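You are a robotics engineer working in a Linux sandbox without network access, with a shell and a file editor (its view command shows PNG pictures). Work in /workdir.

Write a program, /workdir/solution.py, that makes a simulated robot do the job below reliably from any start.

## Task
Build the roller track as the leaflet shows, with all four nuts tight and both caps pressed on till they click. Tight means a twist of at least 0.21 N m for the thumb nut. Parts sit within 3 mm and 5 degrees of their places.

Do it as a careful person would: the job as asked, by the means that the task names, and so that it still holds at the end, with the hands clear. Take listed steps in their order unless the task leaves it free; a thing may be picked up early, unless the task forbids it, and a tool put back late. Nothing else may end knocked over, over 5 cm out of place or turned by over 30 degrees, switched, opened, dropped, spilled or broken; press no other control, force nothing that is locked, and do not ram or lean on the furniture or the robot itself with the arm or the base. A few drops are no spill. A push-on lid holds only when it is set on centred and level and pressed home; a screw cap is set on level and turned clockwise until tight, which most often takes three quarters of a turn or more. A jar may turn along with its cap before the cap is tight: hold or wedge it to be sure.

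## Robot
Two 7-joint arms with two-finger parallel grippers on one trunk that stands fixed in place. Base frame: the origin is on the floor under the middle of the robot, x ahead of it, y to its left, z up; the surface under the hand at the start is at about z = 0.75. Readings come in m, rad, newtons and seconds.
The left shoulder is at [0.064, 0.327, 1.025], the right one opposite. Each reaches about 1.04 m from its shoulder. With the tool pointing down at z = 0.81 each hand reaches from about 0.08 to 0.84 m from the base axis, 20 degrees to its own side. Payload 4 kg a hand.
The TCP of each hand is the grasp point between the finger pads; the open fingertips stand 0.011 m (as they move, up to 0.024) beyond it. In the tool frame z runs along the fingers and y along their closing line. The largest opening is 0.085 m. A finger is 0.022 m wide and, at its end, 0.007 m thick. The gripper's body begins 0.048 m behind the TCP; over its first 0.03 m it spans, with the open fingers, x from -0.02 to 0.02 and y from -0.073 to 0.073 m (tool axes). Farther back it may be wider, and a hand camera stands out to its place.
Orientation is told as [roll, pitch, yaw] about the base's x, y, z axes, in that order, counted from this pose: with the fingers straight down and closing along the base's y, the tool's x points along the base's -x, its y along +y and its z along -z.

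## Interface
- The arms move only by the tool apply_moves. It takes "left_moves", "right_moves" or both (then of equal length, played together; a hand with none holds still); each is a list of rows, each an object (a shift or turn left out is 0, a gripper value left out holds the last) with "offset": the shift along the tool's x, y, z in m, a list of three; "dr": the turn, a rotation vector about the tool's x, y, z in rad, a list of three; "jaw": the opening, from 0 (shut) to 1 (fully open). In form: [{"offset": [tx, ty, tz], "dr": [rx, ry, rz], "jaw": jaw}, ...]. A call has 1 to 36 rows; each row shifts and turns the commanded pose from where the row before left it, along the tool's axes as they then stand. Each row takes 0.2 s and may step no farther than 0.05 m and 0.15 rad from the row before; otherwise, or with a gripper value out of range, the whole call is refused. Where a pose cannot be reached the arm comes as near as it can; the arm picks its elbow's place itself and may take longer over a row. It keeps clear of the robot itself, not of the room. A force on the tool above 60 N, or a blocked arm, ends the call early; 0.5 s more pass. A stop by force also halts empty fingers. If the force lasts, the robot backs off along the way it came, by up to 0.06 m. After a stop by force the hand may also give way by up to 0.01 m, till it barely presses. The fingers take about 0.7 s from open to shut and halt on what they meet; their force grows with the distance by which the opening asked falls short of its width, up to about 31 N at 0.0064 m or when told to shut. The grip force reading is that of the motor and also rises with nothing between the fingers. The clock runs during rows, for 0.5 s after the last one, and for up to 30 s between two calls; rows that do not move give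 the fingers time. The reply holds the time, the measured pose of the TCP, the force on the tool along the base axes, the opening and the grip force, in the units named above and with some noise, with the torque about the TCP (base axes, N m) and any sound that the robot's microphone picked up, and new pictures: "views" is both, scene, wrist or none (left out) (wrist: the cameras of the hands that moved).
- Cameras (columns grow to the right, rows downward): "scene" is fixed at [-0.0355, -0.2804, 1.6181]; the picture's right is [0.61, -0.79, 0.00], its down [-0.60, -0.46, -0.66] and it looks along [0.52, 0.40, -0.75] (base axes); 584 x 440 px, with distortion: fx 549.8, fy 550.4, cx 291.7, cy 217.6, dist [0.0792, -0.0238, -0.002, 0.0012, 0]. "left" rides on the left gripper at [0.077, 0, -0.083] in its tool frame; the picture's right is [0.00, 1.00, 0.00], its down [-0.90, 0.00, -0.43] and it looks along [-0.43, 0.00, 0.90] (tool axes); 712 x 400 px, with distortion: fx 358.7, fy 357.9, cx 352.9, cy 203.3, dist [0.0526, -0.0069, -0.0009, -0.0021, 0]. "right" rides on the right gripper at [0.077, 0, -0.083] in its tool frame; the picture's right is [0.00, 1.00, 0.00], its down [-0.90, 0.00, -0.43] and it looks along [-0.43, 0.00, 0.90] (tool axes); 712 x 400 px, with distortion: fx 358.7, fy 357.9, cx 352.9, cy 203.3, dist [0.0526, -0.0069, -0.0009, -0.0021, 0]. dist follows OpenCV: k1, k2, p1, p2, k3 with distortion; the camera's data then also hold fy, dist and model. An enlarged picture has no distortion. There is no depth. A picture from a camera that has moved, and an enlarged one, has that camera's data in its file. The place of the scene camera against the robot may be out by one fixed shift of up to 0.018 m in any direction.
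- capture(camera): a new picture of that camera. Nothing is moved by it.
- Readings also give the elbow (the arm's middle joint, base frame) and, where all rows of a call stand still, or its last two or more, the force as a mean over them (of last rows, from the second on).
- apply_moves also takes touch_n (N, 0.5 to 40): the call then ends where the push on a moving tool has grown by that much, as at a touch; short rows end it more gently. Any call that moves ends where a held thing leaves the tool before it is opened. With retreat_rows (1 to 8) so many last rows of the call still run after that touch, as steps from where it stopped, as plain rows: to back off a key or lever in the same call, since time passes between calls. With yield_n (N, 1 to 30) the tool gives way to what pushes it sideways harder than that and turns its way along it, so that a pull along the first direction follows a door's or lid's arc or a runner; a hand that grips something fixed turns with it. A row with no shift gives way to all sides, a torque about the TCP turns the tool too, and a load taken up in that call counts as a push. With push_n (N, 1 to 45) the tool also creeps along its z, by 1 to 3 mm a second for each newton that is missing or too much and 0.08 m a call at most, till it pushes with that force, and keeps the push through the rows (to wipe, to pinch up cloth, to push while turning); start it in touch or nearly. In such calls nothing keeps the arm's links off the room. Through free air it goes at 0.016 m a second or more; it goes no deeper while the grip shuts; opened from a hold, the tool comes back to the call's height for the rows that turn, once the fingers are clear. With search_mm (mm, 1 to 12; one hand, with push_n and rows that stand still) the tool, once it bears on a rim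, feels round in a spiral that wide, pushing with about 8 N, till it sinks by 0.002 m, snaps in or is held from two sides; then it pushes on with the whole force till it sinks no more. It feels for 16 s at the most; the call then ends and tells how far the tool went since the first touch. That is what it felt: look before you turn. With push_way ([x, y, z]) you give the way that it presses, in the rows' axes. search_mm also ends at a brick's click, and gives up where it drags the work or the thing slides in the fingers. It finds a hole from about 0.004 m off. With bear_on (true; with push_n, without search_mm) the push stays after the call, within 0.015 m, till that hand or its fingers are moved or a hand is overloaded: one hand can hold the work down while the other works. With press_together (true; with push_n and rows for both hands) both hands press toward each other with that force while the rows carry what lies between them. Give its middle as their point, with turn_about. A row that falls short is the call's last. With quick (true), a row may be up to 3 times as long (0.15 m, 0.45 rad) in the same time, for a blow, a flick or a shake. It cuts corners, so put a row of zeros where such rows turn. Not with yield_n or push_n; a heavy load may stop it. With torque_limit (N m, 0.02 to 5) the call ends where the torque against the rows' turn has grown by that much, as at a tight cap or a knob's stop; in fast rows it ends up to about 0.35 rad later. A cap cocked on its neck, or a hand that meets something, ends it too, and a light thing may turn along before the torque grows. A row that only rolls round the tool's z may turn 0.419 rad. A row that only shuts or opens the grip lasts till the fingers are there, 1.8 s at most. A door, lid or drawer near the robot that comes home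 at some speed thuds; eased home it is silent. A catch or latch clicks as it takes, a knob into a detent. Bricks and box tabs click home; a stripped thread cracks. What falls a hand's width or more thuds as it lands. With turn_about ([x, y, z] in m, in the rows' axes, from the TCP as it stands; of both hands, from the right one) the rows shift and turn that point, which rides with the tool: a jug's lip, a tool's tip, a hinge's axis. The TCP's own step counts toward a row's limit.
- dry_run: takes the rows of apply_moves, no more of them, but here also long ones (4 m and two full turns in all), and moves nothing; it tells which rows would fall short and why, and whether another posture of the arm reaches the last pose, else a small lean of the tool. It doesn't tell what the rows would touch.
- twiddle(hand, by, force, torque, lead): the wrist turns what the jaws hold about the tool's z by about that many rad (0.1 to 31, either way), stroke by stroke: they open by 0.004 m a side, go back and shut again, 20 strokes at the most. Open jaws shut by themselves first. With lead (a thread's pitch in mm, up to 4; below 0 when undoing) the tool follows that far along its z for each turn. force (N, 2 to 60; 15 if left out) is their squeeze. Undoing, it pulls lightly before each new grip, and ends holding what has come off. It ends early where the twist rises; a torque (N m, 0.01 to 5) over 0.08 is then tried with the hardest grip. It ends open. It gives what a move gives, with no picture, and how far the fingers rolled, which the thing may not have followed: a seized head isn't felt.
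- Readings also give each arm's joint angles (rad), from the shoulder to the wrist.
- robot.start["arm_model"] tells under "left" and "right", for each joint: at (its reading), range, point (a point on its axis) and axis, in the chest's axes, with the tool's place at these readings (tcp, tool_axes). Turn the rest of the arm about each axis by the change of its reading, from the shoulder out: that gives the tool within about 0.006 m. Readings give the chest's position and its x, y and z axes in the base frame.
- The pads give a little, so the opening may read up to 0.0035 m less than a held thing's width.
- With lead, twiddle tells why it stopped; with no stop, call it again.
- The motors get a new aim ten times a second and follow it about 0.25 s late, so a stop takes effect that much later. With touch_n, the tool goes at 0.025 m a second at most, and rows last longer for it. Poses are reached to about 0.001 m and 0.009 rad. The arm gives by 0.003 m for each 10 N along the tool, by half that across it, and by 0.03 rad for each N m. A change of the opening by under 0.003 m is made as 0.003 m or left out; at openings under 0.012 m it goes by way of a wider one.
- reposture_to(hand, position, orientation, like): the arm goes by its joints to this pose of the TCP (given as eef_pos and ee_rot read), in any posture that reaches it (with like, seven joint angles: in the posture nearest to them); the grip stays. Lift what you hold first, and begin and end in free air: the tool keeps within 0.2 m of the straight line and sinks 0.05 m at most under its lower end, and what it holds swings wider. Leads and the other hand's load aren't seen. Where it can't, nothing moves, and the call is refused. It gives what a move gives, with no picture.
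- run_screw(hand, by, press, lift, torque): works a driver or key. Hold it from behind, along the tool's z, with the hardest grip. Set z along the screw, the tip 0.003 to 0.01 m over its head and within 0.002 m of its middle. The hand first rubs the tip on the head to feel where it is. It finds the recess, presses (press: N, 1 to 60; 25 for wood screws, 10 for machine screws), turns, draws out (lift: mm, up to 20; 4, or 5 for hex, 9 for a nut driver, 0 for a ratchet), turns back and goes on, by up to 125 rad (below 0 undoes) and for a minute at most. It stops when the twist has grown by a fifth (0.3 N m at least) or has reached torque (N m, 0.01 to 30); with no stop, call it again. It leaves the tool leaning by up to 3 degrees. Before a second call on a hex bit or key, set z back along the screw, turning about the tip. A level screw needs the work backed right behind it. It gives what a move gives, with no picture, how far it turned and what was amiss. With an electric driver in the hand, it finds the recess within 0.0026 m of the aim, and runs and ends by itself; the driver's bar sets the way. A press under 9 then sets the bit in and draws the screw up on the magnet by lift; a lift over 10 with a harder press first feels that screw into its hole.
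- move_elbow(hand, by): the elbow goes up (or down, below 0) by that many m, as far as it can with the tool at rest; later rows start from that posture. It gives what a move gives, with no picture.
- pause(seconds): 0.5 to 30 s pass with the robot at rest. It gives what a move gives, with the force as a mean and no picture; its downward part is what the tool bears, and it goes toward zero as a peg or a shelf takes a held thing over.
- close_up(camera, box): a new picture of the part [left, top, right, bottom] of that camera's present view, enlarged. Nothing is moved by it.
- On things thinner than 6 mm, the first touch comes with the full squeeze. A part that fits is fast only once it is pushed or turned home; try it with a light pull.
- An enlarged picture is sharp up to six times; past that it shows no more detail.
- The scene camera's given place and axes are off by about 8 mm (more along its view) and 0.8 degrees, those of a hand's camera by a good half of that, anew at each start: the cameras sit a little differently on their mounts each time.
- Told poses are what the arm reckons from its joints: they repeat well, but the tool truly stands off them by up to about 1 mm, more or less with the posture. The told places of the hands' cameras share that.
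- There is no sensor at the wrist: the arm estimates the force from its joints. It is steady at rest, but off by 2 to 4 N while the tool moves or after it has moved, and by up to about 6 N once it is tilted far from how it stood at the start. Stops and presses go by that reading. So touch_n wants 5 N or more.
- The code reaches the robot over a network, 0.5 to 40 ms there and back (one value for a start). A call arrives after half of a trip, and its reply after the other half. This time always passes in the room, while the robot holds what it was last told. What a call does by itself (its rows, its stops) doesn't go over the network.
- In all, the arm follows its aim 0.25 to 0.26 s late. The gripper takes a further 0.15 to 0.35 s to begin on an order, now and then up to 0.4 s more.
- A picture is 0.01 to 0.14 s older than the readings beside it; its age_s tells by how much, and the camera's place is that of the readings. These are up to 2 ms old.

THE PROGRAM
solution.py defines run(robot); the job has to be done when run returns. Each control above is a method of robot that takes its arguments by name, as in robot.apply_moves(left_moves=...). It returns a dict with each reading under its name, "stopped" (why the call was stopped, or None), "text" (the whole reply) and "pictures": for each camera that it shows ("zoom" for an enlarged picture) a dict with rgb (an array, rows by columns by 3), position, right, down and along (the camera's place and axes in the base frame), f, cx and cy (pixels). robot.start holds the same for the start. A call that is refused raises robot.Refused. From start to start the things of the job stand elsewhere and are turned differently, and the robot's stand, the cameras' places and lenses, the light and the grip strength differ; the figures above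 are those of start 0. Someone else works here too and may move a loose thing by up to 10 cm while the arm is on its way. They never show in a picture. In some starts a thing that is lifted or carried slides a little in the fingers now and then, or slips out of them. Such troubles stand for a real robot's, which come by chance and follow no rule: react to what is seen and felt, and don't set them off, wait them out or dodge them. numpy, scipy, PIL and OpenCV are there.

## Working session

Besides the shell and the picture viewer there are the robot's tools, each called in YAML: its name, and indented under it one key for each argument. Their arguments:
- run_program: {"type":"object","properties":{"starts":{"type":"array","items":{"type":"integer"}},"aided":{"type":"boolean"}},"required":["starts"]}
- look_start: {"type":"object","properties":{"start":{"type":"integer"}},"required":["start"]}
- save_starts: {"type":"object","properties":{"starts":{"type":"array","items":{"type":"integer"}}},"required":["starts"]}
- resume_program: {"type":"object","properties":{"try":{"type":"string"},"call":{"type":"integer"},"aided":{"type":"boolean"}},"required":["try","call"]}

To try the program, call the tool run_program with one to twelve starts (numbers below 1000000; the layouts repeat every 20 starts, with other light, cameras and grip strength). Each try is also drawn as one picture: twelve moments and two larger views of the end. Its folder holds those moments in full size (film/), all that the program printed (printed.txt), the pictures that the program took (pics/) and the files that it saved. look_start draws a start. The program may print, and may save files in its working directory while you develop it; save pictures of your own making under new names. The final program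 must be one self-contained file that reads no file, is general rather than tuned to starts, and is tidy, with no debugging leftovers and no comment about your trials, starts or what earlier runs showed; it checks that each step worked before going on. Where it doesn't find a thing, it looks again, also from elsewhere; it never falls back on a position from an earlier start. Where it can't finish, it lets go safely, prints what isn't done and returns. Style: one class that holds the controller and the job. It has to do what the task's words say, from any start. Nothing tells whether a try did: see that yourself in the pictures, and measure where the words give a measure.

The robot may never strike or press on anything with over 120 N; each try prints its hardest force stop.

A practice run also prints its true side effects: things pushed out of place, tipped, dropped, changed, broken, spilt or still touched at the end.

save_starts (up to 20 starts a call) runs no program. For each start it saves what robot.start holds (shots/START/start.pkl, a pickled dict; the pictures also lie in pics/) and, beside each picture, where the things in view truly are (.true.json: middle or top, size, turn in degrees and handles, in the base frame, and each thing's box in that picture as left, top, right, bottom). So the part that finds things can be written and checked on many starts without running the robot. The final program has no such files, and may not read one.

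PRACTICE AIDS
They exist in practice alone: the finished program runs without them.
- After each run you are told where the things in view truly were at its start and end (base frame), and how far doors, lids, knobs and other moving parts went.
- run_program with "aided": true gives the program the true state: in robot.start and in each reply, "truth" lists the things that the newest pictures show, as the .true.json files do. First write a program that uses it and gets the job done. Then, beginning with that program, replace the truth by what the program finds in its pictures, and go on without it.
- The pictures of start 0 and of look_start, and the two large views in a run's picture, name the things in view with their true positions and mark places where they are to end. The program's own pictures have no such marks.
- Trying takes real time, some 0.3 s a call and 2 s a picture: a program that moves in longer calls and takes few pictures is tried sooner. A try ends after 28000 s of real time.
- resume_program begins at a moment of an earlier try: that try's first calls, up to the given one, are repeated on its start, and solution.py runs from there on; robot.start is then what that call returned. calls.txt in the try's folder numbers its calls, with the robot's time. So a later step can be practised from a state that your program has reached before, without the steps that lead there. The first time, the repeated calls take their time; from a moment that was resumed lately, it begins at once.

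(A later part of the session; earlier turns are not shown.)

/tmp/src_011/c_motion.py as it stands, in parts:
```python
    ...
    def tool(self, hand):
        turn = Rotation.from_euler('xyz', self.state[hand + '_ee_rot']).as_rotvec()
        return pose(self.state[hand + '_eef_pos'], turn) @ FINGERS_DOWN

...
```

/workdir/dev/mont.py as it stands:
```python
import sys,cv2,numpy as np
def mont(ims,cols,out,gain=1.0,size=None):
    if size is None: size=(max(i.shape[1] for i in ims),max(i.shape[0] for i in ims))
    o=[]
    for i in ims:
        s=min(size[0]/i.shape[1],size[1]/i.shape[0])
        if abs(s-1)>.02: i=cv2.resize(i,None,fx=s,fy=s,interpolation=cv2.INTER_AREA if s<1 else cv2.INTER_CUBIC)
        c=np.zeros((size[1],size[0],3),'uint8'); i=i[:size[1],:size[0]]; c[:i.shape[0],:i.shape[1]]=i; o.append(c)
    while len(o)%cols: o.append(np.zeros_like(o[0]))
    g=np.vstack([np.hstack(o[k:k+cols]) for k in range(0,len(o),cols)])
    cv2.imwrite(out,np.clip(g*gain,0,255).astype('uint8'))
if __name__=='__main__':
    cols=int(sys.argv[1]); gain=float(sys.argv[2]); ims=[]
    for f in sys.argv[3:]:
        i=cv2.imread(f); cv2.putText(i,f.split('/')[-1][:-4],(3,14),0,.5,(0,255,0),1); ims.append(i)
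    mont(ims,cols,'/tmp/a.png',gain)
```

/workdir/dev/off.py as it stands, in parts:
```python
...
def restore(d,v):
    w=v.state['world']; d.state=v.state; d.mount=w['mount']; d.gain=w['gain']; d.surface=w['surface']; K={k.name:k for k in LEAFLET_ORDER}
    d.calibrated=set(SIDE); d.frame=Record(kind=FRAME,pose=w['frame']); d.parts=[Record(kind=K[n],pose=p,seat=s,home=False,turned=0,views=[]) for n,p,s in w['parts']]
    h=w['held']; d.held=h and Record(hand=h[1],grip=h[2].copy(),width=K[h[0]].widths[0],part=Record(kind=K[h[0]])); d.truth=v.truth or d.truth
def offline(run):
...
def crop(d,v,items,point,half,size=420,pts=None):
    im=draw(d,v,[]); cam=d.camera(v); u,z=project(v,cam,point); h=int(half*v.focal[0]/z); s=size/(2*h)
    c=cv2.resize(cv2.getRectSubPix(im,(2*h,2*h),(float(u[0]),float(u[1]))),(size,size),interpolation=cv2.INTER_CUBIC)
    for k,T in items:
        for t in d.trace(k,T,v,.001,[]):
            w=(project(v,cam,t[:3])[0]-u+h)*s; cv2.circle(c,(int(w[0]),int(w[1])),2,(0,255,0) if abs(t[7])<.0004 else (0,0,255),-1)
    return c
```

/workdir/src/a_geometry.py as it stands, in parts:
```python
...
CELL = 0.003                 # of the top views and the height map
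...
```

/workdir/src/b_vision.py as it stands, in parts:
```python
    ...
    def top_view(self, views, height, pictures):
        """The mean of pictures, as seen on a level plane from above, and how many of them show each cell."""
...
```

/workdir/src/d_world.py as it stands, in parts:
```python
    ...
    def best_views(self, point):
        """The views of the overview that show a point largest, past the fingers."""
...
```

```bash
cd /workdir; cat src/f_job.py; cat dev/wrap.py; cat dev/ev.sh; cat dev/off.py
```

```text
    # ------------------------------------------------------------ handling parts

    def approach(self, part, seat):
        """Brings a hand over a loose part, and looks and plans again until the plan fits what it sees."""
        for looks in range(5):
            plan = self.plan(part, [self.frame.pose @ seat]) or self.plan_turnover(part)
            over = self.within_reach(plan.hand, self.backed_off(plan.tool, HOVER))
            error = inv(self.tool(plan.hand)) @ over
            if looks and plan.hand not in self.parked and norm(error[:3, 3]) < 0.012 and norm(turn_of(error)) < 0.3:
                return plan
            self.travel(plan.hand, over, jaw=plan.width + 0.03)
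            part.views = part.views[-3:] + [self.look(plan.hand, part)]
            fit = self.identify(part)
            if fit.last_support - fit.spill < 0.55:
                raise RuntimeError(f'the {part.kind.name} is not where it was')
        raise RuntimeError(f'the {part.kind.name} looks different each time')

    @staticmethod
    def backed_off(tool, distance):
        """A tool pose drawn upward in the plane of the finger pads."""
        return nudged(tool, distance * unit(UP - tool[2, 1] * tool[:3, 1]))

    def holds(self, plan):
        return abs(self.opening(plan.hand) - plan.width + 0.0005) < 0.003

    def close_on(self, plan):
        """Lowers the fingers round a part, as far as they will go, and closes them on it."""
        hand, name = plan.hand, plan.part.kind.name
        self.glide(hand, self.backed_off(plan.tool, 0.028), step=0.02, jaw=plan.width + 0.011)
        if self.move(hand, plan.tool, step=0.005, touch_n=7):
            if norm((self.tool(hand) - plan.tool)[:3, 3]) > max(plan.spare, 0.003):
                raise RuntimeError(f'the fingers met something above the {name}')
            self.move(hand, self.backed_off(self.tool(hand), 0.002))
        self.set_jaws(hand, 0)
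        if not self.holds(plan):
            raise RuntimeError(f'the fingers did not close on the {name} as they should')

    def pick_up(self, plan):
        self.close_on(plan)
        tool = self.tool(plan.hand)
        plan.grip[:3, 3] += (inv(tool) @ plan.tool)[:3, 3] * [1, 0, 1]
        plan.grip = nudged(plan.grip, turn=turn_of(inv(tool) @ plan.tool) * Y)
        self.held = plan
        self.parts = [part for part in self.parts if part is not plan.part]
        self.glide(plan.hand, self.backed_off(tool, 0.02), step=0.005, touch_n=12)

    def measure_in_hand(self):
        """Finds where the held part is now: it may have slid in the fingers."""
        plan = self.held
        tool, part = self.tool(plan.hand), plan.part
        if not self.holds(plan):
            raise RuntimeError(f'the {part.kind.name} has slipped')
        part.pose = tool @ plan.grip
        view = self.look(plan.hand, part)

        def fit(along, down, swing, slide=(0, 0, 0)):
            if part.kind is ROLLER:    # the one end that shows tells next to nothing of its height and tilt
                down, swing = 0.0005, 1e-5
            return self.fit(part.kind, part.pose, [view], [along, 0.0007, down, 0.01, swing, 0.005], 0.0035,
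                            axes=tool[:3, :3], slide=tool[:3, :3] @ slide)

        kept = fit(0.0008, 0.002, 0.01)
        slid = max((fit(0.004, 0.007, 0.12, (x, 0, z)) for x in (-0.005, 0, 0.005) for z in (0, 0.006)),
                   key=lambda each: each.evidence)
        best = slid if slid.support > kept.support + 0.07 else kept
        if best.support < 0.4:
            raise RuntimeError(f'the {part.kind.name} does not sit in the fingers as it should')
        plan.grip = inv(tool) @ best.pose

    def withdraw(self, hand, room=0.011):
        """Opens the fingers by `room`, and draws the hand up."""
        self.set_jaws(hand, self.opening(hand) + room)
        self.move(hand, self.within_reach(hand, self.backed_off(self.tool(hand), 0.025)), step=0.013)
        self.move(hand, self.within_reach(hand, raised(self.tool(hand), 0.05)), jaw=0.06)

    def let_go(self, room=0.011):
        plan, self.held = self.held, None
        plan.part.pose, plan.part.views = self.tool(plan.hand) @ plan.grip, []
        self.parts.append(plan.part)
        self.withdraw(plan.hand, room)

    def lay_down(self, where):
        """Sets the held part down at a pose on the table, feeling for the surface."""
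        hand = self.held.hand
        target = where @ inv(self.held.grip)
        self.travel(hand, raised(target, 0.02))
        self.move(hand, raised(target, -0.012), step=0.003, touch_n=6)
        self.let_go()

    def insert(self, seat):
        """Lowers the held part into its seat, after measuring both it and the frame from just above."""
        plan = self.held
        hand, kind = plan.hand, plan.part.kind
        twin = min(kind.twins, key=lambda each: norm(self.frame.pose @ seat @ each - plan.goal))

        def aim(height):
            return raised(self.frame.pose @ seat @ twin @ inv(plan.grip), height)

        def gap():
            return (self.tool(hand) - aim(0))[2, 3]

        for _ in range(3):
            self.travel(hand, aim(kind.entry + 0.012))
            self.measure_in_hand()
            self.track_frame(self.look(hand))
            self.move(hand, aim(kind.entry + 0.005), aim(-0.004), step=0.004, touch_n=7)
            if gap() > 0.003 and kind is not ROLLER and self.holds(plan):
                self.push(hand, 8, search_mm=2.5)
            if -0.0035 < gap() < (0.0045 if kind is ROLLER else 0.003) and self.holds(plan):
                plan.part.seat, self.put_in[kind.name, *seat[:2, 3]] = seat, plan.part
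                return self.let_go(0.011 if kind is ROLLER else 0.024)
        raise RuntimeError(f'the {kind.name} does not go into its seat')

    def shows_in(self, seat, part, hand):
        """Whether a close look shows a part in a seat."""
        self.track_frame(self.look(hand))
        part.views = [self.look(hand, part)]
        return self.sits(part, seat)

    # ------------------------------------------------------------ the steps of the job

    def fit_part(self, kind, seat):
        """Fetches the loose part of a kind that is nearest to the work, turns it over if need be, and seats it."""
        loose = [part for part in self.parts if part.kind is kind and part.seat is None]
        if not loose:
            raise RuntimeError(f'no loose {kind.name} is in sight')
        part = min(loose, key=lambda each: norm((each.pose - self.frame.pose)[:2, 3]))
        for _ in range(4):
            plan = self.approach(part, seat)
            self.pick_up(plan)
            if plan.final:
                self.insert(seat)
                if not self.shows_in(seat, part, plan.hand):
                    raise RuntimeError(f'the {kind.name} is not in its seat')
                return
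            self.lay_down(plan.goal)
            part.views = [self.look(plan.hand, part)]
            self.identify(part)
        raise RuntimeError(f'the {kind.name} could not be turned the right way up')

    def upright_grip(self, point):
        """The hand and the upright tool pose that reach a point most easily, and how hard that is."""
        tools = np.array([tool_pose(point, yaw) for yaw in np.arange(24) * np.pi / 12])
        costs = {hand: self.strain(hand, tools, 0.02) + 0.3 * (1 + tools[:, 0, 0]) + 0.1 * (hand in self.parked) for hand in SIDE}
        hand = min(costs, key=lambda each: costs[each].min())
        return hand, tools[np.argmin(costs[hand])], costs[hand].min()

    def draw_nearer(self, kind):
        """Slides the work toward the robot by its near rail if a stud is out of reach, up to a loose part of a kind."""
        def spare_reach(shift):
            tools = [tool_pose((self.frame.pose @ seat)[:3, 3] + shift + 0.045 * UP, 0) for seat in NUT.seats]
            stretch = max(min(norm(self.posture(hand, tool).way) for hand in SIDE) for tool in tools)
            return self.upper_arm + self.forearm - stretch

        if spare_reach(0) > 0.013:
            return
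        way = -self.frame.pose[:3, 0] * np.sign(self.frame.pose[0, 0])
        distance = next((each for each in np.arange(0, 0.14, 0.005) if spare_reach(each * way) > 0.035), 0.14)
        for part in self.parts:
            corners = placed(part.pose, part.kind.corners) - self.frame.pose[:3, 3]
            across, ahead = corners @ np.cross(way, UP), corners @ way - FRAME.plan_size[0] / 2
            if part.kind is kind and part.seat is None and across.min() < 0.175 and across.max() > -0.175 and ahead.mean() > 0:
                distance = min(distance, ahead.min() - 0.035)
        rail = min(self.seated(RAIL), key=lambda part: part.pose[0, 3])
        plan = self.plan(rail, [rail.pose]) if distance > 0.008 else None
        if plan:
            hand = plan.hand
            self.travel(hand, self.backed_off(plan.tool, HOVER), jaw=plan.width + 0.03)
            self.close_on(plan)
            start = self.tool(hand)
            goal = nudged(start, (distance + 0.007) * way)
            self.move(hand, goal, step=0.006)
            self.move_frame(nudged(self.frame.pose, (self.tool(hand) - start)[:3, 3] * [1, 1, 0]))
            self.move(hand, nudged(self.tool(hand), (self.tool(hand) - goal)[:3, 3]))    # takes the strain off the arm
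            self.withdraw(hand, 0.03)
            self.survey()

    def twist(self, nut, hand, by):
        """Turns a nut with the fingers, by so much at the most, and tells whether it stopped at the torque asked for."""
        down = PITCH * np.clip(nut.turned / (2 * np.pi), 0, 4)
        grip = (self.frame.pose @ nut.seat)[:3, 3] + (tip_length(0.028) - 0.005 - down) * UP
        self.move(hand, tool_pose(grip, yaw_and_lean(self.tool(hand), 0)[0]), step=0.005, touch_n=7)
        text = self.call('twiddle', hand=hand, by=by, lead=np.sign(by) * 1000 * PITCH, torque=TIGHT)['text']
        nut.turned += np.sign(by) * abs(float(re.search(r'rolled: *(\S+)', text)[1]))
        return 'rose to the torque' in text

    def screw_down(self, nut):
        """Turns a nut that sits on its stud down until it is tight; one that binds early is backed off again."""
        hand, tool, _ = self.upright_grip(nut.pose[:3, 3] + 0.02 * UP)
        self.travel(hand, raised(tool, 0.03), jaw=0.045)
        self.track_frame(self.look(hand))
        tight = any(self.twist(nut, hand, 20) for _ in range(6))
        self.withdraw(hand, 0.02)
        home = pose((*nut.seat[:2, 3], NUT.home))
        low = self.shows_in(home, nut, hand)
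        if not tight or not (low or nut.turned > 25):
            if not low:
                self.travel(hand, raised(tool, 0.03), jaw=0.045)
                self.twist(nut, hand, -min(nut.turned + 2, 20))
                nut.turned = 0.0
            raise RuntimeError('a thumb nut did not run down its stud')
        nut.seat, nut.home = home, True

    def press_home(self, cap):
        """Presses a cap that sits on its peg with the closed fingertips until it clicks."""
        hand, tool, _ = self.upright_grip(cap.pose[:3, 3] + (0.011 + tip_length(0)) * UP)
        self.travel(hand, raised(tool, 0.02), jaw=0)
        self.glide(hand, tool, step=0.01)
        clicked = any('snap' in self.push(hand, force) for force in (20, 30, 40, 45))
        self.move(hand, raised(self.tool(hand), 0.01))
        self.withdraw(hand)
        home = pose((*cap.seat[:2, 3], CAP.home))
        if not clicked and not self.shows_in(raised(home, -0.002), cap, hand):
            raise RuntimeError('a cap did not click')
        cap.seat, cap.home = home, True

    def open_seats(self, kind):
        return [seat for seat in kind.seats if all(norm((seat - part.seat)[:2, 3]) > 0.01 for part in self.seated(kind))]

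    def build(self):
        """Does, in the leaflet's order, whatever is not yet done."""
        for kind in LEAFLET_ORDER:
            while self.open_seats(kind):
                if (kind is RAIL or kind is NUT) and self.seated(RAIL):
                    self.draw_nearer(kind)
                self.fit_part(kind, min(self.open_seats(kind), key=lambda seat: round((self.frame.pose @ seat)[0, 3], 1)))
            for part in self.seated(kind):
                if kind.home and not part.home:
                    self.screw_down(part) if kind is NUT else self.press_home(part)

    def recover(self):
        """Puts back what a hand still holds, and draws both hands clear."""
        self.call('pause', seconds=1)
        try:
            if self.held and self.opening(self.held.hand) > 0.008:
                self.lay_down(self.held.start)
        except RuntimeError as trouble:
            self.report(trouble)
        self.held = None
        for hand in SIDE.keys() - self.parked:
            self.withdraw(hand)

    def run(self):
        for _ in range(ATTEMPTS):
            try:
                self.survey()
                self.build()
                break
            except (RuntimeError, self.robot.Refused) as trouble:
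                self.report(trouble)
                self.recover()
        for hand in SIDE:
            self.park(hand)
        for kind in LEAFLET_ORDER:
            missing = len(kind.seats) - sum(part.home or not kind.home for part in self.seated(kind))
            if missing:
                print(f'Not done: {missing} of {len(kind.seats)} {kind.name}s.')

    def report(self, trouble):
        print(f'At {self.state["time"]:.0f} s: {trouble}.')


def run(robot):
    RollerTrack(robot).run()


# ======================= development wrapper (not part of the final program)
import pickle, time, traceback
np.set_printoptions(precision=4, suppress=True, linewidth=200)
NAMES = {'frame': 'track frame', 'roller': 'steel roller', 'cap': 'peg cap'}
class Dev(RollerTrack):
    def __init__(s, robot):
        s.log = open('log.pkl', 'wb'); s.n = 0; s.f = open('trace.txt', 'w', buffering=1); s.truth = robot.start.get('truth'); s.t0 = time.time()
        super().__init__(robot)
    def p(s, *a): print(f'#{s.n} t{s.state["time"]:.0f}', *a, file=s.f)
    def call(s, control, **k):
        s.n += 1; r = super().call(control, **k)
        if r.get('truth'): s.truth = r['truth']
        if r.get('pictures'):
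            pickle.dump({**{a: b for a, b in s.state.items() if a not in ('pictures', 'arm_model')}, 'truth': r.get('truth'), 'pictures': r['pictures'], 'call': control, 'args': k, 'n': s.n, 'world': s.world()}, s.log); s.log.flush()
        else:
            h = 'right' if control == 'pause' else k.get('hand') or [a for a in SIDE if a + '_moves' in k][0]; L = s.state
            extra = ' | '.join(l for l in r['text'].split('\n') if not l.startswith(('left_', 'right_', 'time', 'chest')) and 'joints allow' not in l)
            s.p('   ', control[:5], h[0], np.array(L[h + '_eef_pos']), np.round(L[h + '_ee_rot'], 2), 'F', L[h + '_force'], 'Mz', L[h + '_moment'][2], 'w', L[h + '_width'], 'q', np.round(L[h + '_joint angles'], 1), extra[:260])
        return r
    def world(s):
        return dict(frame=s.frame and s.frame.pose.copy(), mount={h: m.copy() for h, m in s.mount.items()}, gain=dict(s.gain), surface=s.surface,
                    parts=[(p.kind.name, p.pose.copy(), p.seat) for p in s.parts], held=s.held and (s.held.part.kind.name, s.held.hand, s.held.grip.copy()))
    def err(s, kind, T):
        ts = [t for t in s.truth or [] if t['name'] == NAMES.get(kind.name, kind.name)]
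        if not ts: return ''
        c = T[:3, 3] + (0.0395 * UP if kind is FRAME else 0); t = min(ts, key=lambda t: norm(np.array(t['centre']) - c))
        return f'err {np.round((c - t["centre"]) * 1e3, 1)} true yaw {t["yaw"]} tilt {t["tilt"]}'
    def desc(s, kind, T): return f'{kind.name} {T[:3, 3]} z{np.round(T[:3, 2], 2)} x{np.round(T[:2, 0], 3)} {s.err(kind, T)}'
    def fit(s, *a, **k):
        s.prevfit = getattr(s, 'lastfit', None); s.lastfit = super().fit(*a, **k); s.fits.append(s.lastfit); return s.lastfit
    def calibrate(s, h):
        super().calibrate(h); s.p('calib', h, np.round(s.mount[h][:3, 3] * 1e3, 1), np.round(turn_of(s.mount[h]) * 1e3, 1), 'sup %.2f' % max(s.lastfit.support, 0), s.desc(FRAME, s.frame.pose))
    def survey(s):
        s.insurvey = True
        try: super().survey()
        finally: s.insurvey = False
        s.p('survey', s.desc(FRAME, s.frame.pose), [(k.name[:5], [round(float(p.score[0] - 1.5 * p.score[1]), 2) for p in s.parts if p.kind is k and p.seat is None]) for k in LEAFLET_ORDER])
    def identify(s, part):
        r = super().identify(part)
        if not s.insurvey: s.p('identify', 'sup %.2f last %.2f spill %.2f' % (r.support, r.last_support, r.spill), s.desc(part.kind, part.pose))
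        part.score = (r.support, r.spill); return r
    def report(s, t): s.p('TROUBLE', t); super().report(t)
    insurvey = False; fits = []
    def track_frame(s, view, *a):
        b = s.frame.pose.copy(); super().track_frame(view, *a)
        s.p('track', 'sup %.2f' % s.lastfit.support, np.round((s.frame.pose - b)[:3, 3] * 1e3, 1), 'yaw %.1f' % (turn_of(s.frame.pose)[2] * 1e3), s.err(FRAME, s.frame.pose))
    def plan(s, part, *a, **k):
        t = time.time(); r = super().plan(part, *a, **k)
        s.p('plan', part.kind.name, k, '%.1fs' % (time.time() - t), r and (r.hand, round(float(r.cost), 2), 'pick', np.round(np.degrees(np.hstack(yaw_and_lean(r.tool, 0))[:3])), 'place', np.round(np.degrees(np.hstack(yaw_and_lean(r.goal @ inv(r.grip), 0))[:3])), 'grip', np.round(r.grip[:3, 3] * 1e3, 1))); return r
    def measure_in_hand(s):
        b = s.held.grip.copy(); s.fits = []
        try: super().measure_in_hand()
        finally:
            g = s.held.grip; s.p('inhand', 'sup', np.round([f.support for f in s.fits], 2), np.round((g - b)[:3, 3] * 1e3, 1), np.round(turn_of(g @ inv(b)) * 1e3), s.desc(s.held.part.kind, s.tool(s.held.hand) @ g))
    def sits(s, part, seat):
        r = None
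        try: r = super().sits(part, seat); return r
        finally: s.p('review' if s.insurvey else 'confirm', r, 'sup %.2f' % s.lastfit.support, np.round((s.lastfit.pose - s.frame.pose @ seat)[:3, 3] * 1e3, 1), s.desc(part.kind, s.lastfit.pose))
def run(robot):
    d = Dev(robot)
    try: d.run()
    except Exception: print(traceback.format_exc()[-700:]); d.p(traceback.format_exc())
    finally: print('sim', d.state['time'], 'real', round(time.time() - d.t0), 'calls', d.n)
#!/bin/bash
# events of a run: ev.sh RUN [grep pattern] [width]
grep -v '^#[0-9]* t[0-9]*     ' /workdir/runs/$1/trace.txt | grep -E "${2:-.}" | sed 's/ true yaw/ ty/; s/np.float64//g; s/array//g; s/  */ /g' | cut -c1-${3:-170}
# offline harness with the real class: exec(open('/workdir/dev/off.py').read())
import sys,pickle,time,json,os,glob; sys.path.insert(0,'/workdir/dev')
from mont import mont
_p=sorted(glob.glob('/workdir/src/*.py'))
exec(''.join(open(f).read() for f in _p)+open('/workdir/dev/wrap.py').read())
def entries(run):
    f=open(f'/workdir/runs/{run}/log.pkl','rb')
    while True:
        try: e=pickle.load(f)
        except EOFError: return
        yield from e if isinstance(e,list) else [e]
def restore(d,v):
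    w=v.state['world']; d.state=v.state; d.mount=w['mount']; d.gain=w['gain']; d.surface=w['surface']; K={k.name:k for k in LEAFLET_ORDER}
    d.calibrated=set(SIDE); d.frame=Record(kind=FRAME,pose=w['frame']); d.parts=[Record(kind=K[n],pose=p,seat=s,home=False,turned=0,views=[]) for n,p,s in w['parts']]
    h=w['held']; d.held=h and Record(hand=h[1],grip=h[2].copy(),width=K[h[0]].widths[0],part=Record(kind=K[h[0]])); d.truth=v.truth or d.truth
def offline(run):
    s=int(run.split('start')[1].split('_')[0]); st=pickle.load(open(f'/workdir/shots/{s%20}/start.pkl','rb'))
    cwd=os.getcwd(); os.chdir('/tmp'); d=Dev(Record(start=st)); os.chdir(cwd); d.f=sys.stdout
    d.things=json.load(open(f'/workdir/shots/{s%20}/pics/000_scene.true.json'))['things']; d.truth=d.things
    out=[]
    for e in entries(run):
        for k,p in e['pictures'].items():
            h=e['args'].get('camera',k)
            if h=='scene': continue
            d.state=e; w=d.make_view(h,p); w.truth=e.get('truth'); w.zoom=k=='zoom'; w.opening=e[h+'_width']; w.n=e['n']; w.state=e; out.append(w)
    return d,out
def draw(v,view,items,gain=None,reach=.001,fingers=False,screens=[]):
    gain=gain or 130/np.median(view.rgb)
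    im=np.clip(view.rgb[...,::-1]*gain,0,255).astype('uint8').copy(); cam=v.camera(view)
    for kind,T in items:
        t=v.trace(kind,T,view,reach,screens)
        for r in t:
            u=project(view,cam,r[:3])[0]; ok=abs(r[7])<.0004+r[6]
            cv2.circle(im,(int(u[0]*8),int(u[1]*8)),8,(0,255,0) if ok else (0,0,255),-1,cv2.LINE_AA,3)
    if fingers:
        for b in finger_blocks(view.opening):
            c=project(view,cam,placed(view.tool,b.corners))[0]; cv2.polylines(im,[cv2.convexHull(np.clip(c,-2000,2000).astype('i4'))],True,(255,0,255),1)
    return im
def prep(r):
    d,V=offline(r); p=d.p; d.p=lambda *a:None; V0=[v for v in V if not v.zoom]
    m=[i for i,v in enumerate(V0) if v.hand!=V0[0].hand][0]
    for W in (V0[:m],V0[m:2*m]):
        h=W[0].hand; d.balance(h,W[:4]); d.overview=W[:4]; d.find_frame(); d.match_camera(h,W)
    d.overview=V0[:4]+V0[m:m+4]; d.find_frame(); d.p=p; return d,V,{v.n:v for v in V}
def truth(v,kind,near):
    ts=[t for t in v.truth if t['name']==NAMES.get(kind.name,kind.name)]; return min(ts,key=lambda t:norm(np.array(t['centre'])-near))
def crop(d,v,items,point,half,size=420,pts=None):
    im=draw(d,v,[]); cam=d.camera(v); u,z=project(v,cam,point); h=int(half*v.focal[0]/z); s=size/(2*h)
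    c=cv2.resize(cv2.getRectSubPix(im,(2*h,2*h),(float(u[0]),float(u[1]))),(size,size),interpolation=cv2.INTER_CUBIC)
    for k,T in items:
        for t in d.trace(k,T,v,.001,[]):
            w=(project(v,cam,t[:3])[0]-u+h)*s; cv2.circle(c,(int(w[0]),int(w[1])),2,(0,255,0) if abs(t[7])<.0004 else (0,0,255),-1)
    return c
```

```bash
cd /workdir; dev/ev.sh 012_start23 . 190 | tail -42
```

```text
#412 t1281 identify sup 0.77 last 0.85 spill 0.00 cap [ 0.7899 -0.3268 0.7567] z[0. 0. 1.] x[-0.174 -0.985] err [-0.1 1.2 -1.3] ty -158.0 tilt 0
#412 t1281 plan cap {} 0.1s ('right', 0.97, 'pick', ([140., -6., -8.]), 'place', ([-150., 5., -9.]), 'grip', ([-0., 0., 20.]))
#415 t1285 identify sup 0.78 last 0.79 spill 0.00 cap [ 0.7898 -0.3269 0.7566] z[-0. -0. 1.] x[-0.307 -0.952] err [-0.2 1.1 -1.4] ty -158.0 tilt 0
#415 t1285 plan cap {} 0.1s ('right', 0.88, 'pick', ([132., -7., -7.]), 'place', ([-150., 5., -9.]), 'grip', ([ 0., 0., 20.]))
#422 t1295 inhand sup [0.52 0.57 0.55 0.55 0.56 0.57 0.45] [-0.1 -0.3 2.5] [-5. 7. -0.] cap [ 0.6153 -0.0746 0.8536] z[-0. 0. 1.] x[-0.865 -0.502] err [-0.7 -0.6 -4.4] ty -80.0 tilt 0
#423 t1295 track sup 0.87 [-0.4 0. 0. ] yaw -3.5 err [-0.3 0.8 0.1] ty -90.0 tilt 0
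#428 t1301 track sup 0.87 [ 0.6 -0.1 0. ] yaw -4.0 err [0.3 0.7 0.1] ty -90.0 tilt 0
#429 t1301 confirm False sup 0.14 [ 0.9 0.2 -0.8] cap [ 0.6167 -0.0753 0.8378] z[ 0. -0. 1.] x[ 1. -0.004] err [-18.3 -21.3 71.8] ty 65.0 tilt 90
#429 t1301 TROUBLE the cap is not in its seat
#450 t1326 review True sup 0.83 [ 0.4 0.2 -1.1] cap [ 0.5257 -0.0751 0.8375] z[-0. 0. 1.] x[ 1. -0.006] err [ 0.7 0.9 -0.5] ty -147.0 tilt 0
#450 t1326 review False sup 0.17 [-0.3 -0.8 0.5] cap [ 0.615 -0.0766 0.839 ] z[-0. -0. 1.] x[ 1. -0.005] err [-20. -22.6 73. ] ty 65.0 tilt 90
#450 t1326 survey frame [0.5711 0.0774 0.7576] z[0. 0. 1.] x[ 1. -0.005] err [0.1 0.4 0.1] ty -90.0 tilt 0 [('rolle', []), ('guide', []), ('thumb', []), ('end s', []), ('cap', [])]
#450 t1326 TROUBLE no loose cap is in sight
#472 t1370 review True sup 0.79 [ 0.3 0.6 -0.6] cap [ 0.5258 -0.0747 0.838 ] z[-0. 0. 1.] x[ 1. -0.004] err [ 0.8 1.3 -0. ] ty -147.0 tilt 0
#472 t1370 review False sup 0.18 [-1. -4.3 0.8] cap [ 0.6144 -0.08 0.8394] z[ 0. -0. 1.] x[ 1. -0.004] err [-20.6 -26. 73.4] ty 65.0 tilt 90
#472 t1370 survey frame [0.5711 0.0775 0.7576] z[0. 0. 1.] x[ 1. -0.004] err [0.1 0.5 0.1] ty -90.0 tilt 0 [('rolle', []), ('guide', []), ('thumb', []), ('end s', []), ('cap', [0.66])]
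#472 t1370 plan cap {} 0.0s None
#472 t1370 plan cap {'final': False} 0.0s None
#472 t1370 plan cap {'final': False} 0.0s None
#472 t1370 plan cap {'final': False} 0.0s None
#472 t1370 plan cap {'final': False} 0.0s ('left', 0.78, 'pick', ([168., -2., -10.]), 'place', ([-180., -0., -10.]), 'grip', ([-0., 0., 20.]))
#475 t1391 identify sup 0.56 last 0.61 spill 0.14 cap [0.7459 0.5756 0.7571] z[ 0.15 -0.99 -0. ] x[-0. 0.] err [110.9 629.6 -8.9] ty 65.0 tilt 90
#475 t1391 TROUBLE the cap is not where it was
#498 t1421 review True sup 0.85 [ 0.4 -0.2 -0.6] cap [ 0.5258 -0.0751 0.8379] z[-0. -0. 1.] x[ 1. -0.006] err [ 0.8 0.9 -0.1] ty -147.0 tilt 0
#498 t1421 review False sup 0.15 [-1.9 -0. -0.6] cap [ 0.6135 -0.0754 0.838 ] z[-0. -0. 1.] x[ 1. -0.006] err [-21.5 -21.4 72. ] ty 65.0 tilt 90
#498 t1421 survey frame [0.5713 0.0779 0.7576] z[0. 0. 1.] x[ 1. -0.006] err [0.3 0.9 0.1] ty -90.0 tilt 0 [('rolle', []), ('guide', []), ('thumb', []), ('end s', []), ('cap', [])]
#498 t1421 TROUBLE no loose cap is in sight
#520 t1456 review True sup 0.78 [ 0.2 0.2 -1.4] cap [ 0.5257 -0.0747 0.8372] z[-0. 0. 1.] x[ 1. -0.006] err [ 0.7 1.3 -0.8] ty -147.0 tilt 0
#520 t1456 review False sup 0.17 [ 0.6 -1.7 0. ] cap [ 0.616 -0.0771 0.8386] z[-0. 0. 1.] x[ 1. -0.005] err [-19. -23.1 72.6] ty 65.0 tilt 90
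#520 t1456 survey frame [0.5713 0.0778 0.7576] z[0. 0. 1.] x[ 1. -0.005] err [0.3 0.8 0.1] ty -90.0 tilt 0 [('rolle', []), ('guide', []), ('thumb', []), ('end s', []), ('cap', [])]
#520 t1456 TROUBLE no loose cap is in sight
#542 t1498 review True sup 0.77 [ 0.3 0.7 -1.4] cap [ 0.5258 -0.0746 0.8372] z[-0. -0. 1.] x[ 1. -0.002] err [ 0.8 1.4 -0.8] ty -147.0 tilt 0
#542 t1498 review False sup 0.17 [-0.6 -4.5 -0. ] cap [ 0.6149 -0.0801 0.8386] z[0. 0. 1.] x[ 1. -0.002] err [-20.1 -26.1 72.6] ty 65.0 tilt 90
#542 t1498 survey frame [0.5709 0.0775 0.7576] z[0. 0. 1.] x[ 1. -0.003] err [-0.1 0.5 0.1] ty -90.0 tilt 0 [('rolle', []), ('guide', []), ('thumb', []), ('end s', []), ('cap', [0.8])]
#542 t1498 plan cap {} 0.1s None
#542 t1498 plan cap {'final': False} 0.1s None
#542 t1498 plan cap {'final': False} 0.1s None
#542 t1498 plan cap {'final': False} 0.1s None
#542 t1498 plan cap {'final': False} 0.2s None
#542 t1498 plan cap {'final': False} 0.2s None
#542 t1498 plan cap {'final': False} 0.2s None
#542 t1498 TROUBLE there is no way to grip the cap as it lies
```

```bash
cd /workdir; dev/calls.sh 012_start23 395 430 250; cat dev/calls.sh
```

```text
#395 t1262 apply r [ 0.4448 -0.2346 0.7859] [-0. -0.01 2.74] F [-2.7, 0.4, -1.2] w 0.0155 q [ 0.3 0.6 0.1 2. -0.2 0.5 -0.5] 
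#396 t1263 apply r [ 0.4444 -0.2344 0.8057] [-0. -0.01 2.74] F [-1.1, -0.2, -2.0] w 0.0155 q [ 0.3 0.6 0.2 2. -0.2 0.6 -0.5] 
#397 t1266 apply r [ 0.5261 -0.0749 0.9036] [ 0. -0. -2.62] F [0.7, 1.0, -0.7] w 0.0155 q [ 0.5 0.7 -0.1 1.4 0. 1.1 -0. ] 
#398 t1267 apply r [ 0.5273 -0.0747 0.877 ] [ 0. -0.01 -2.61] F [0.7, 0.4, -0.3] w 0.0155 q [ 0.5 0.7 -0.1 1.4 0. 1. -0. ] 
#399 t1267 inhand sup [0.77 0.78 0.79 0.79 0.79 0.59 0.31] [ 0.8 -0.5 -0.4] [-2. 2. 0.] cap [ 0.5274 -0.074 0.8571] z[-0. 0. 1.] x[-0.864 -0.504] err [ 0.4 -0. 0.1]
#400 t1267 track sup 0.33 [0. 0. 0.] yaw -1.8 err [0.5 0.8 0.1]
#401 t1268 apply r [ 0.5254 -0.076 0.8572] [ 0. -0.01 -2.62] F [-0.3, 1.8, 4.1] w 0.0155 q [ 0.5 0.7 -0.1 1.5 0. 1. -0. ] 
#402 t1270 apply r [ 0.5252 -0.0761 0.8573] [ 0. -0.01 -2.62] F [0.3, 2.6, -1.4] w 0.0396 q [ 0.5 0.7 -0.1 1.5 0. 1. -0. ] 
#403 t1271 apply r [ 0.5249 -0.0764 0.8793] [ 0. -0.01 -2.62] F [-0.5, -0.1, -2.2] w 0.0396 q [ 0.5 0.7 -0.1 1.4 0. 1. -0. ] 
#404 t1273 apply r [ 0.5254 -0.0768 0.9294] [-0.01 -0.01 -2.62] F [-0.4, 3.1, -1.7] w 0.0608 q [ 0.5 0.6 -0.1 1.4 0. 1.2 0. ] 
#405 t1273 track sup 0.78 [-0.4 -0. 0. ] yaw -2.6 err [0.1 0.8 0.1]
#406 t1273 confirm True sup 0.88 [ 0.4 -0.2 -0.1] cap [ 0.5261 -0.0753 0.8385] z[-0. -0. 1.] x[ 1. -0.003] err [1.1 0.7 0.5]
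#406 t1273 plan cap {} 0.0s ('right', 0.98, 'pick', ([139., -7., -8.]), 'place', ([-150., 5., -9.]), 'grip', ([-0.2, -0. , 21. ]))
#407 t1276 apply r [ 0.7836 -0.3196 0.9033] [0. 0.17 2.43] F [-0.3, 2.1, 0.5] w 0.0457 q [ 0.1 1.1 0.3 0.5 -0.1 1.4 -0.7] 
#408 t1276 apply r [ 0.7831 -0.3205 0.8453] [0. 0.18 2.43] F [0.4, 1.6, -0.2] w 0.0457 q [ 0.1 1.1 0.3 0.7 -0.1 1.2 -0.7] 
#409 t1276 identify sup 0.63 last 0.72 spill 0.00 cap [ 0.7902 -0.3267 0.7571] z[-0.95 0.31 -0. ] x[ 0. -0.] err [ 0.2 1.3 -0.9]
#409 t1276 plan cap {} 0.1s ('right', 5.32, 'pick', ([169., -26., -45.]), 'place', ([105., 39., 10.]), 'grip', ([-7.7, -0. , 26.4]))
#410 t1280 apply r [ 0.7818 -0.3011 0.9025] [0.4 0.83 3.13] F [-2.1, -1.4, -0.1] w 0.0457 q [ 0.7 0.9 0.8 1.5 0.3 0.2 -0.9] 
#411 t1281 apply r [ 0.7827 -0.3009 0.8371] [0.39 0.84 3.12] F [-1.6, 1.9, -1.1] w 0.0457 q [ 0.7 1.1 0.8 1.6 0.3 0.1 -0.9] 
#412 t1281 identify sup 0.77 last 0.85 spill 0.00 cap [ 0.7899 -0.3268 0.7567] z[0. 0. 1.] x[-0.174 -0.985] err [-0.1 1.2 -1.3]
#412 t1281 plan cap {} 0.1s ('right', 0.97, 'pick', ([140., -6., -8.]), 'place', ([-150., 5., -9.]), 'grip', ([-0., 0., 20.]))
#413 t1284 apply r [ 0.7869 -0.3258 0.9019] [-0. 0.17 2.45] F [-1.4, 2.4, -1.2] w 0.0457 q [ 0.1 1.1 0.3 0.5 -0.1 1.4 -0.7] 
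#414 t1285 apply r [ 0.7879 -0.3239 0.8367] [0. 0.18 2.44] F [1.1, -0.3, -0.3] w 0.0457 q [ 0.1 1.1 0.3 0.7 -0.1 1.2 -0.7] 
#415 t1285 identify sup 0.78 last 0.79 spill 0.00 cap [ 0.7898 -0.3269 0.7566] z[-0. -0. 1.] x[-0.307 -0.952] err [-0.2 1.1 -1.4]
#415 t1285 plan cap {} 0.1s ('right', 0.88, 'pick', ([132., -7., -7.]), 'place', ([-150., 5., -9.]), 'grip', ([ 0., 0., 20.]))
#416 t1286 apply r [ 0.7882 -0.325 0.804 ] [-0. 0.17 2.31] F [0.1, 1.9, -1.7] w 0.0266 q [ 0.1 1.2 0.3 0.7 -0.1 1.2 -0.8] 
#417 t1288 apply r [ 0.7873 -0.3245 0.7767] [-0. 0.17 2.31] F [-0.7, 0.9, 0.5] w 0.0266 q [ 0.1 1.2 0.3 0.7 -0.1 1.2 -0.8] 
#418 t1289 apply r [ 0.7873 -0.3246 0.7768] [-0. 0.17 2.31] F [-0.7, 0.9, 0.7] w 0.0155 q [ 0.1 1.2 0.3 0.7 -0.1 1.2 -0.8] 
#419 t1290 apply r [ 0.7866 -0.3246 0.7968] [-0. 0.17 2.31] F [-0.7, 0.9, 0.2] w 0.0155 q [ 0.1 1.2 0.3 0.7 -0.1 1.2 -0.8] 
#420 t1294 apply r [ 0.6137 -0.0762 0.9014] [ 0. 0.18 -2.62] F [-0.9, 1.3, -2.9] w 0.0155 q [ 0.4 0.7 -0.1 1.3 0.1 0.9 0.1] 
#421 t1295 apply r [ 0.6123 -0.0767 0.8763] [ 0. 0.17 -2.62] F [-0.8, 0.5, -1.0] w 0.0155 q [ 0.4 0.7 -0.1 1.3 0.1 0.9 0.1] 
#422 t1295 inhand sup [0.52 0.57 0.55 0.55 0.56 0.57 0.45] [-0.1 -0.3 2.5] [-5. 7. -0.] cap [ 0.6153 -0.0746 0.8536] z[-0. 0. 1.] x[-0.865 -0.502] err [-0.7 -0.6 -4.4]
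#423 t1295 track sup 0.87 [-0.4 0. 0. ] yaw -3.5 err [-0.3 0.8 0.1]
#424 t1297 apply r [ 0.613 -0.0775 0.8634] [ 0. 0.17 -2.62] F [-1.9, 1.2, 4.1] w 0.0155 q [ 0.4 0.8 -0.1 1.4 0.1 0.8 0.1] 
#425 t1298 apply r [ 0.6128 -0.0776 0.8633] [ 0. 0.17 -2.62] F [-1.0, 1.7, -3.0] w 0.0396 q [ 0.4 0.8 -0.1 1.4 0.1 0.8 0.1] 
#426 t1299 apply r [ 0.613 -0.0779 0.8827] [-0.01 0.17 -2.62] F [-0.3, 2.5, -1.9] w 0.0396 q [ 0.4 0.7 -0.1 1.3 0. 0.9 0.1] 
#427 t1301 apply r [ 0.6128 -0.077 0.933 ] [-0.01 0.17 -2.62] F [-0.9, 0.7, -1.4] w 0.0608 q [ 0.4 0.7 -0.1 1.3 0. 1. 0.1] 
#428 t1301 track sup 0.87 [ 0.6 -0.1 0. ] yaw -4.0 err [0.3 0.7 0.1]
#429 t1301 confirm False sup 0.14 [ 0.9 0.2 -0.8] cap [ 0.6167 -0.0753 0.8378] z[ 0. -0. 1.] x[ 1. -0.004] err [-18.3 -21.3 71.8]
#429 t1301 TROUBLE the cap is not in its seat
#430 t1302 pause r [ 0.6128 -0.077 0.9329] [-0.01 0.17 -2.62] F [-0.9, 0.7, -1.5] w 0.0608 q [ 0.4 0.7 -0.1 1.3 0. 1. 0.1] 
#!/bin/bash
# calls.sh RUN first last [width]
awk -v a=$2 -v b=$3 '{n=substr($1,2)+0; if(n>=a&&n<=b)print}' /workdir/runs/$1/trace.txt | sed -E 's/  */ /g; s/ true yaw.*//; s/array//g; s/Mz [-0-9.]* //' | cut -c1-${4:-230}
```

```bash
cd /workdir; dev/ev.sh 012_start25 'survey|TROUBLE|plan cap|identify.*cap' 200 | tail -24; echo; dev/ev.sh 012_start27 'survey|TROUBLE' 220 | head -8; echo; dev/ev.sh 012_start24 . 200 | sed -n '/plan guide/,$p' | head -24
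```

```text
#436 t1391 plan cap {} 0.0s ('left', 0.12, 'pick', ([21., 0., 0.]), 'place', ([138., 0., 0.]), 'grip', ([ 0., -0., 20.]))
#439 t1405 identify sup 0.82 last 0.88 spill 0.01 cap [ 0.451 -0.1911 0.7646] z[0. 0. 1.] x[0.965 0.264] err [-0. -0.1 -1.4] ty 79.0 tilt 0
#439 t1405 plan cap {} 0.0s ('left', 0.07, 'pick', ([30., -0., 0.]), 'place', ([138., 0., 0.]), 'grip', ([ 0., 0., 20.]))
#454 t1426 TROUBLE no loose cap is in sight
#476 t1455 survey frame [0.5758 0.0816 0.757 ] z[0. 0. 1.] x[0.998 0.057] err [-0.2 -0.4 -0.5] ty -87.0 tilt 0 [('rolle', []), ('guide', []), ('thumb', []), ('end s', []), ('cap', [0.68])]
#476 t1455 plan cap {} 0.1s None
#476 t1455 plan cap {'final': False} 0.2s None
#476 t1455 plan cap {'final': False} 0.2s None
#476 t1455 plan cap {'final': False} 0.2s None
#476 t1455 plan cap {'final': False} 0.1s None
#476 t1455 plan cap {'final': False} 0.1s None
#476 t1455 plan cap {'final': False} 0.1s None
#476 t1455 TROUBLE there is no way to grip the cap as it lies
#498 t1494 survey frame [0.5758 0.0814 0.757 ] z[0. 0. 1.] x[0.998 0.056] err [-0.2 -0.6 -0.5] ty -87.0 tilt 0 [('rolle', []), ('guide', []), ('thumb', []), ('end s', []), ('cap', [0.69])]
#498 t1494 plan cap {} 0.2s None
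#498 t1494 plan cap {'final': False} 0.2s None
#498 t1494 plan cap {'final': False} 0.2s None
#498 t1494 plan cap {'final': False} 0.2s None
#498 t1494 plan cap {'final': False} 0.2s None
#498 t1494 plan cap {'final': False} 0.2s None
#498 t1494 plan cap {'final': False} 0.2s None
#498 t1494 TROUBLE there is no way to grip the cap as it lies
#520 t1534 survey frame [0.5757 0.0814 0.757 ] z[0. 0. 1.] x[0.998 0.058] err [-0.3 -0.6 -0.5] ty -87.0 tilt 0 [('rolle', []), ('guide', []), ('thumb', []), ('end s', []), ('cap', [])]
#520 t1534 TROUBLE no loose cap is in sight

#47 t78 survey frame [0.5107 0.0254 0.7562] z[0. 0. 1.] x[ 1. -0.001] err [ 0.7 0.4 -1.3] ty -90.0 tilt 0 [('rolle', [0.71, 0.71, 0.7, 0.69, 0.69, 0.67]), ('guide', [0.94, 0.92]), ('thumb', [0.92, 0.86, 0.8, 0.59]), ('en
#242 t348 TROUBLE the thumb nut is not where it was
#265 t378 survey frame [0.5107 0.0255 0.7562] z[0. 0. 1.] x[ 1. -0.001] err [ 0.7 0.5 -1.3] ty -90.0 tilt 0 [('rolle', []), ('guide', []), ('thumb', []), ('end s', [0.94]), ('cap', [0.81, 0.81])]
#265 t378 TROUBLE no loose thumb nut is in sight
#287 t420 survey frame [0.5105 0.0253 0.7562] z[0. 0. 1.] x[ 1. -0.] err [ 0.5 0.3 -1.3] ty -90.0 tilt 0 [('rolle', []), ('guide', []), ('thumb', [0.65]), ('end s', [0.91]), ('cap', [0.81, 0.8])]
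#363 t1221 TROUBLE there is no way to grip the end stop as it lies
#385 t1253 survey frame [0.5097 0.0256 0.7562] z[0. 0. 1.] x[1. 0.002] err [-0.3 0.6 -1.3] ty -90.0 tilt 0 [('rolle', []), ('guide', []), ('thumb', []), ('end s', [0.91]), ('cap', [0.8, 0.79])]
#385 t1253 TROUBLE there is no way to grip the end stop as it lies

#157 t234 plan guide rail {} 0.0s ('left', 0.3, 'pick', ([90., 0., -0.]), 'place', ([90., 0., 0.]), 'grip', ([-0. , 0. , 19.4]))
#160 t238 identify sup 0.85 last 0.81 spill 0.00 guide rail [ 0.5713 -0.0698 0.7651] z[ 0. -0. 1.] x[-0.002 1. ] err [1.3 0.2 0.1] ty -90.0 tilt 0
#160 t238 plan guide rail {} 0.0s ('left', 0.17, 'pick', ([90., 0., 0.]), 'place', ([90., 0., 0.]), 'grip', ([ 0. , -0. , 19.4]))
#162 t242 TROUBLE the fingers met something above the guide rail
#185 t273 review True sup 0.78 [-1. -0.9 0.9] roller [ 0.7099 -0.1864 0.7928] z[ 1. -0. -0.] x[-0.002 0. ] err [ 0.9 -0.4 0.8] ty -90.0 tilt 90
#185 t273 review True sup 0.80 [-1.1 0.2 0.6] roller [ 0.7098 -0.1352 0.7925] z[ 1. -0. -0.] x[-0. -0.] err [ 0.8 -0.2 0.5] ty -90.0 tilt 90
#185 t273 review True sup 0.81 [-1.6 -0.6 0.5] roller [ 0.7094 -0.0861 0.7925] z[1. 0. 0.01] x[0.009 0. ] err [ 0.4 -0.1 0.5] ty -90.0 tilt 90
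#185 t273 review True sup 0.84 [-0.4 0.3 0.2] roller [ 0.7105 -0.0351 0.7922] z[1. 0. 0.01] x[ 0.008 -0. ] err [ 0.5 -0.1 0.2] ty -90.0 tilt 90
#185 t273 review True sup 0.80 [-1.9 -0.2 0.9] roller [0.7091 0.0143 0.7929] z[ 1. -0. 0.] x[ 0.003 -0. ] err [0.1 0.3 0.9] ty -90.0 tilt 90
#185 t273 review True sup 0.82 [-1. 0.2 1.7] roller [0.71 0.0648 0.7936] z[ 1. -0. -0.] x[-0. 0.] err [-0. 0.8 1.6] ty 90.0 tilt 90
#185 t273 survey frame [ 0.7109 -0.0755 0.758 ] z[0. 0. 1.] x[ 1. -0.] err [ 0.9 -0.5 0.5] ty -90.0 tilt 0 [('rolle', []), ('guide', [0.83, 0.73]), ('thumb', [0.9, 0.88, 0.85, 0.61]), ('end s', [0.96]
#185 t273 plan guide rail {} 0.3s None
#185 t273 plan guide rail {'final': False} 0.3s None
#185 t273 plan guide rail {'final': False} 0.2s None
#185 t273 plan guide rail {'final': False} 0.2s None
#185 t273 plan guide rail {'final': False} 0.0s None
#185 t273 plan guide rail {'final': False} 0.0s None
#185 t273 plan guide rail {'final': False} 0.0s None
#185 t273 TROUBLE there is no way to grip the guide rail as it lies
#207 t317 review True sup 0.81 [-0.6 -0.8 -0.1] roller [ 0.711 -0.1861 0.7919] z[1. 0.01 0. ] x[ 0.003 -0. ] err [ 2. -0.1 -0.1] ty -90.0 tilt 90
#207 t317 review True sup 0.87 [-0.4 -0.1 -0. ] roller [ 0.7111 -0.1354 0.7919] z[1. 0. 0.01] x[0.01 0. ] err [ 2.1 -0.4 -0.1] ty -90.0 tilt 90
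#207 t317 review True sup 0.89 [-1.3 -0.9 0.2] roller [ 0.7101 -0.0861 0.7921] z[1. 0. 0.01] x[0.006 0. ] err [ 1.1 -0.1 0.1] ty -90.0 tilt 90
#207 t317 review True sup 0.92 [-0.8 0. 0.6] roller [ 0.7106 -0.0353 0.7926] z[ 1. -0. -0.] x[-0. -0.] err [ 0.6 -0.3 0.6] ty -90.0 tilt 90
#207 t317 review True sup 0.78 [-1.7 0. 0.5] roller [0.7096 0.0148 0.7924] z[1. 0.01 0. ] x[ 0.004 -0. ] err [0.6 0.8 0.4] ty -90.0 tilt 90
```

```bash
cd /workdir; ls runs/012_start25 runs/012_start25/film; cat runs/012_start25/printed.txt | tail -20
```

```text
runs/012_start25:
calls.txt
film
film.png
log.pkl
pics
printed.txt
solution.py
trace.txt

runs/012_start25/film:
00_0s.png
01_52s.png
02_79s.png
03_133s.png
04_190s.png
05_269s.png
06_349s.png
07_487s.png
08_843s.png
09_1174s.png
10_1381s.png
11_1552s.png
At 434 s: the thumb nut is not where it was.
At 1362 s: there is no way to grip the cap as it lies.
At 1426 s: no loose cap is in sight.
At 1455 s: there is no way to grip the cap as it lies.
At 1494 s: there is no way to grip the cap as it lies.
At 1534 s: no loose cap is in sight.
Not done: 2 of 2 caps.
sim 1552.2 real 2766 calls 525
```

```bash
cd /workdir; cat >> dev/off.py <<'EOF'
def survey_views(V,n):
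    """The 8 overview views of the survey that ended at call n."""
    W=[v for v in V if not v.zoom and v.n<=n and v.tool[2,3]>1.02 and abs(v.tool[2,2])>.995]
    return W[-8:]
def topimg(d,views,h=None,box=(.25,.95,-.55,.5),scale=3):
    h=d.surface if h is None else h
    im=np.dstack([d.top_view(views,h,[v.rgb[...,k]*d.gain[v.hand][k] for v in views])[0] for k in (2,1,0)])
    i0,i1=[int((x-.2)/CELL) for x in box[:2]]; j0,j1=[int((y+.66)/CELL) for y in box[2:]]
    im=np.clip(im[i0:i1,j0:j1][::-1,::-1]*150,0,255).astype('uint8'); return cv2.resize(im,None,fx=scale,fy=scale,interpolation=cv2.INTER_CUBIC)
EOF
cat > /tmp/w1.py <<'EOF'
exec(open('/workdir/dev/off.py').read())
ims=[]
for r,n,pt in (('012_start25',476,(.498,-.096,.766)),('012_start27',385,(.481,-.167,.77)),('012_start24',185,(.549,-.12,.765))):
    d,V=offline(r); W=survey_views(V,n); restore(d,W[-1]); d.overview=W
    vs=d.best_views(np.array(pt))
    ims+=[crop(d,v,[],np.array(pt),.13,400) for v in vs[:3]]
    del V
mont(ims,3,'/tmp/a.png')
EOF
python3 /tmp/w1.py
```

```text
(no output)
```

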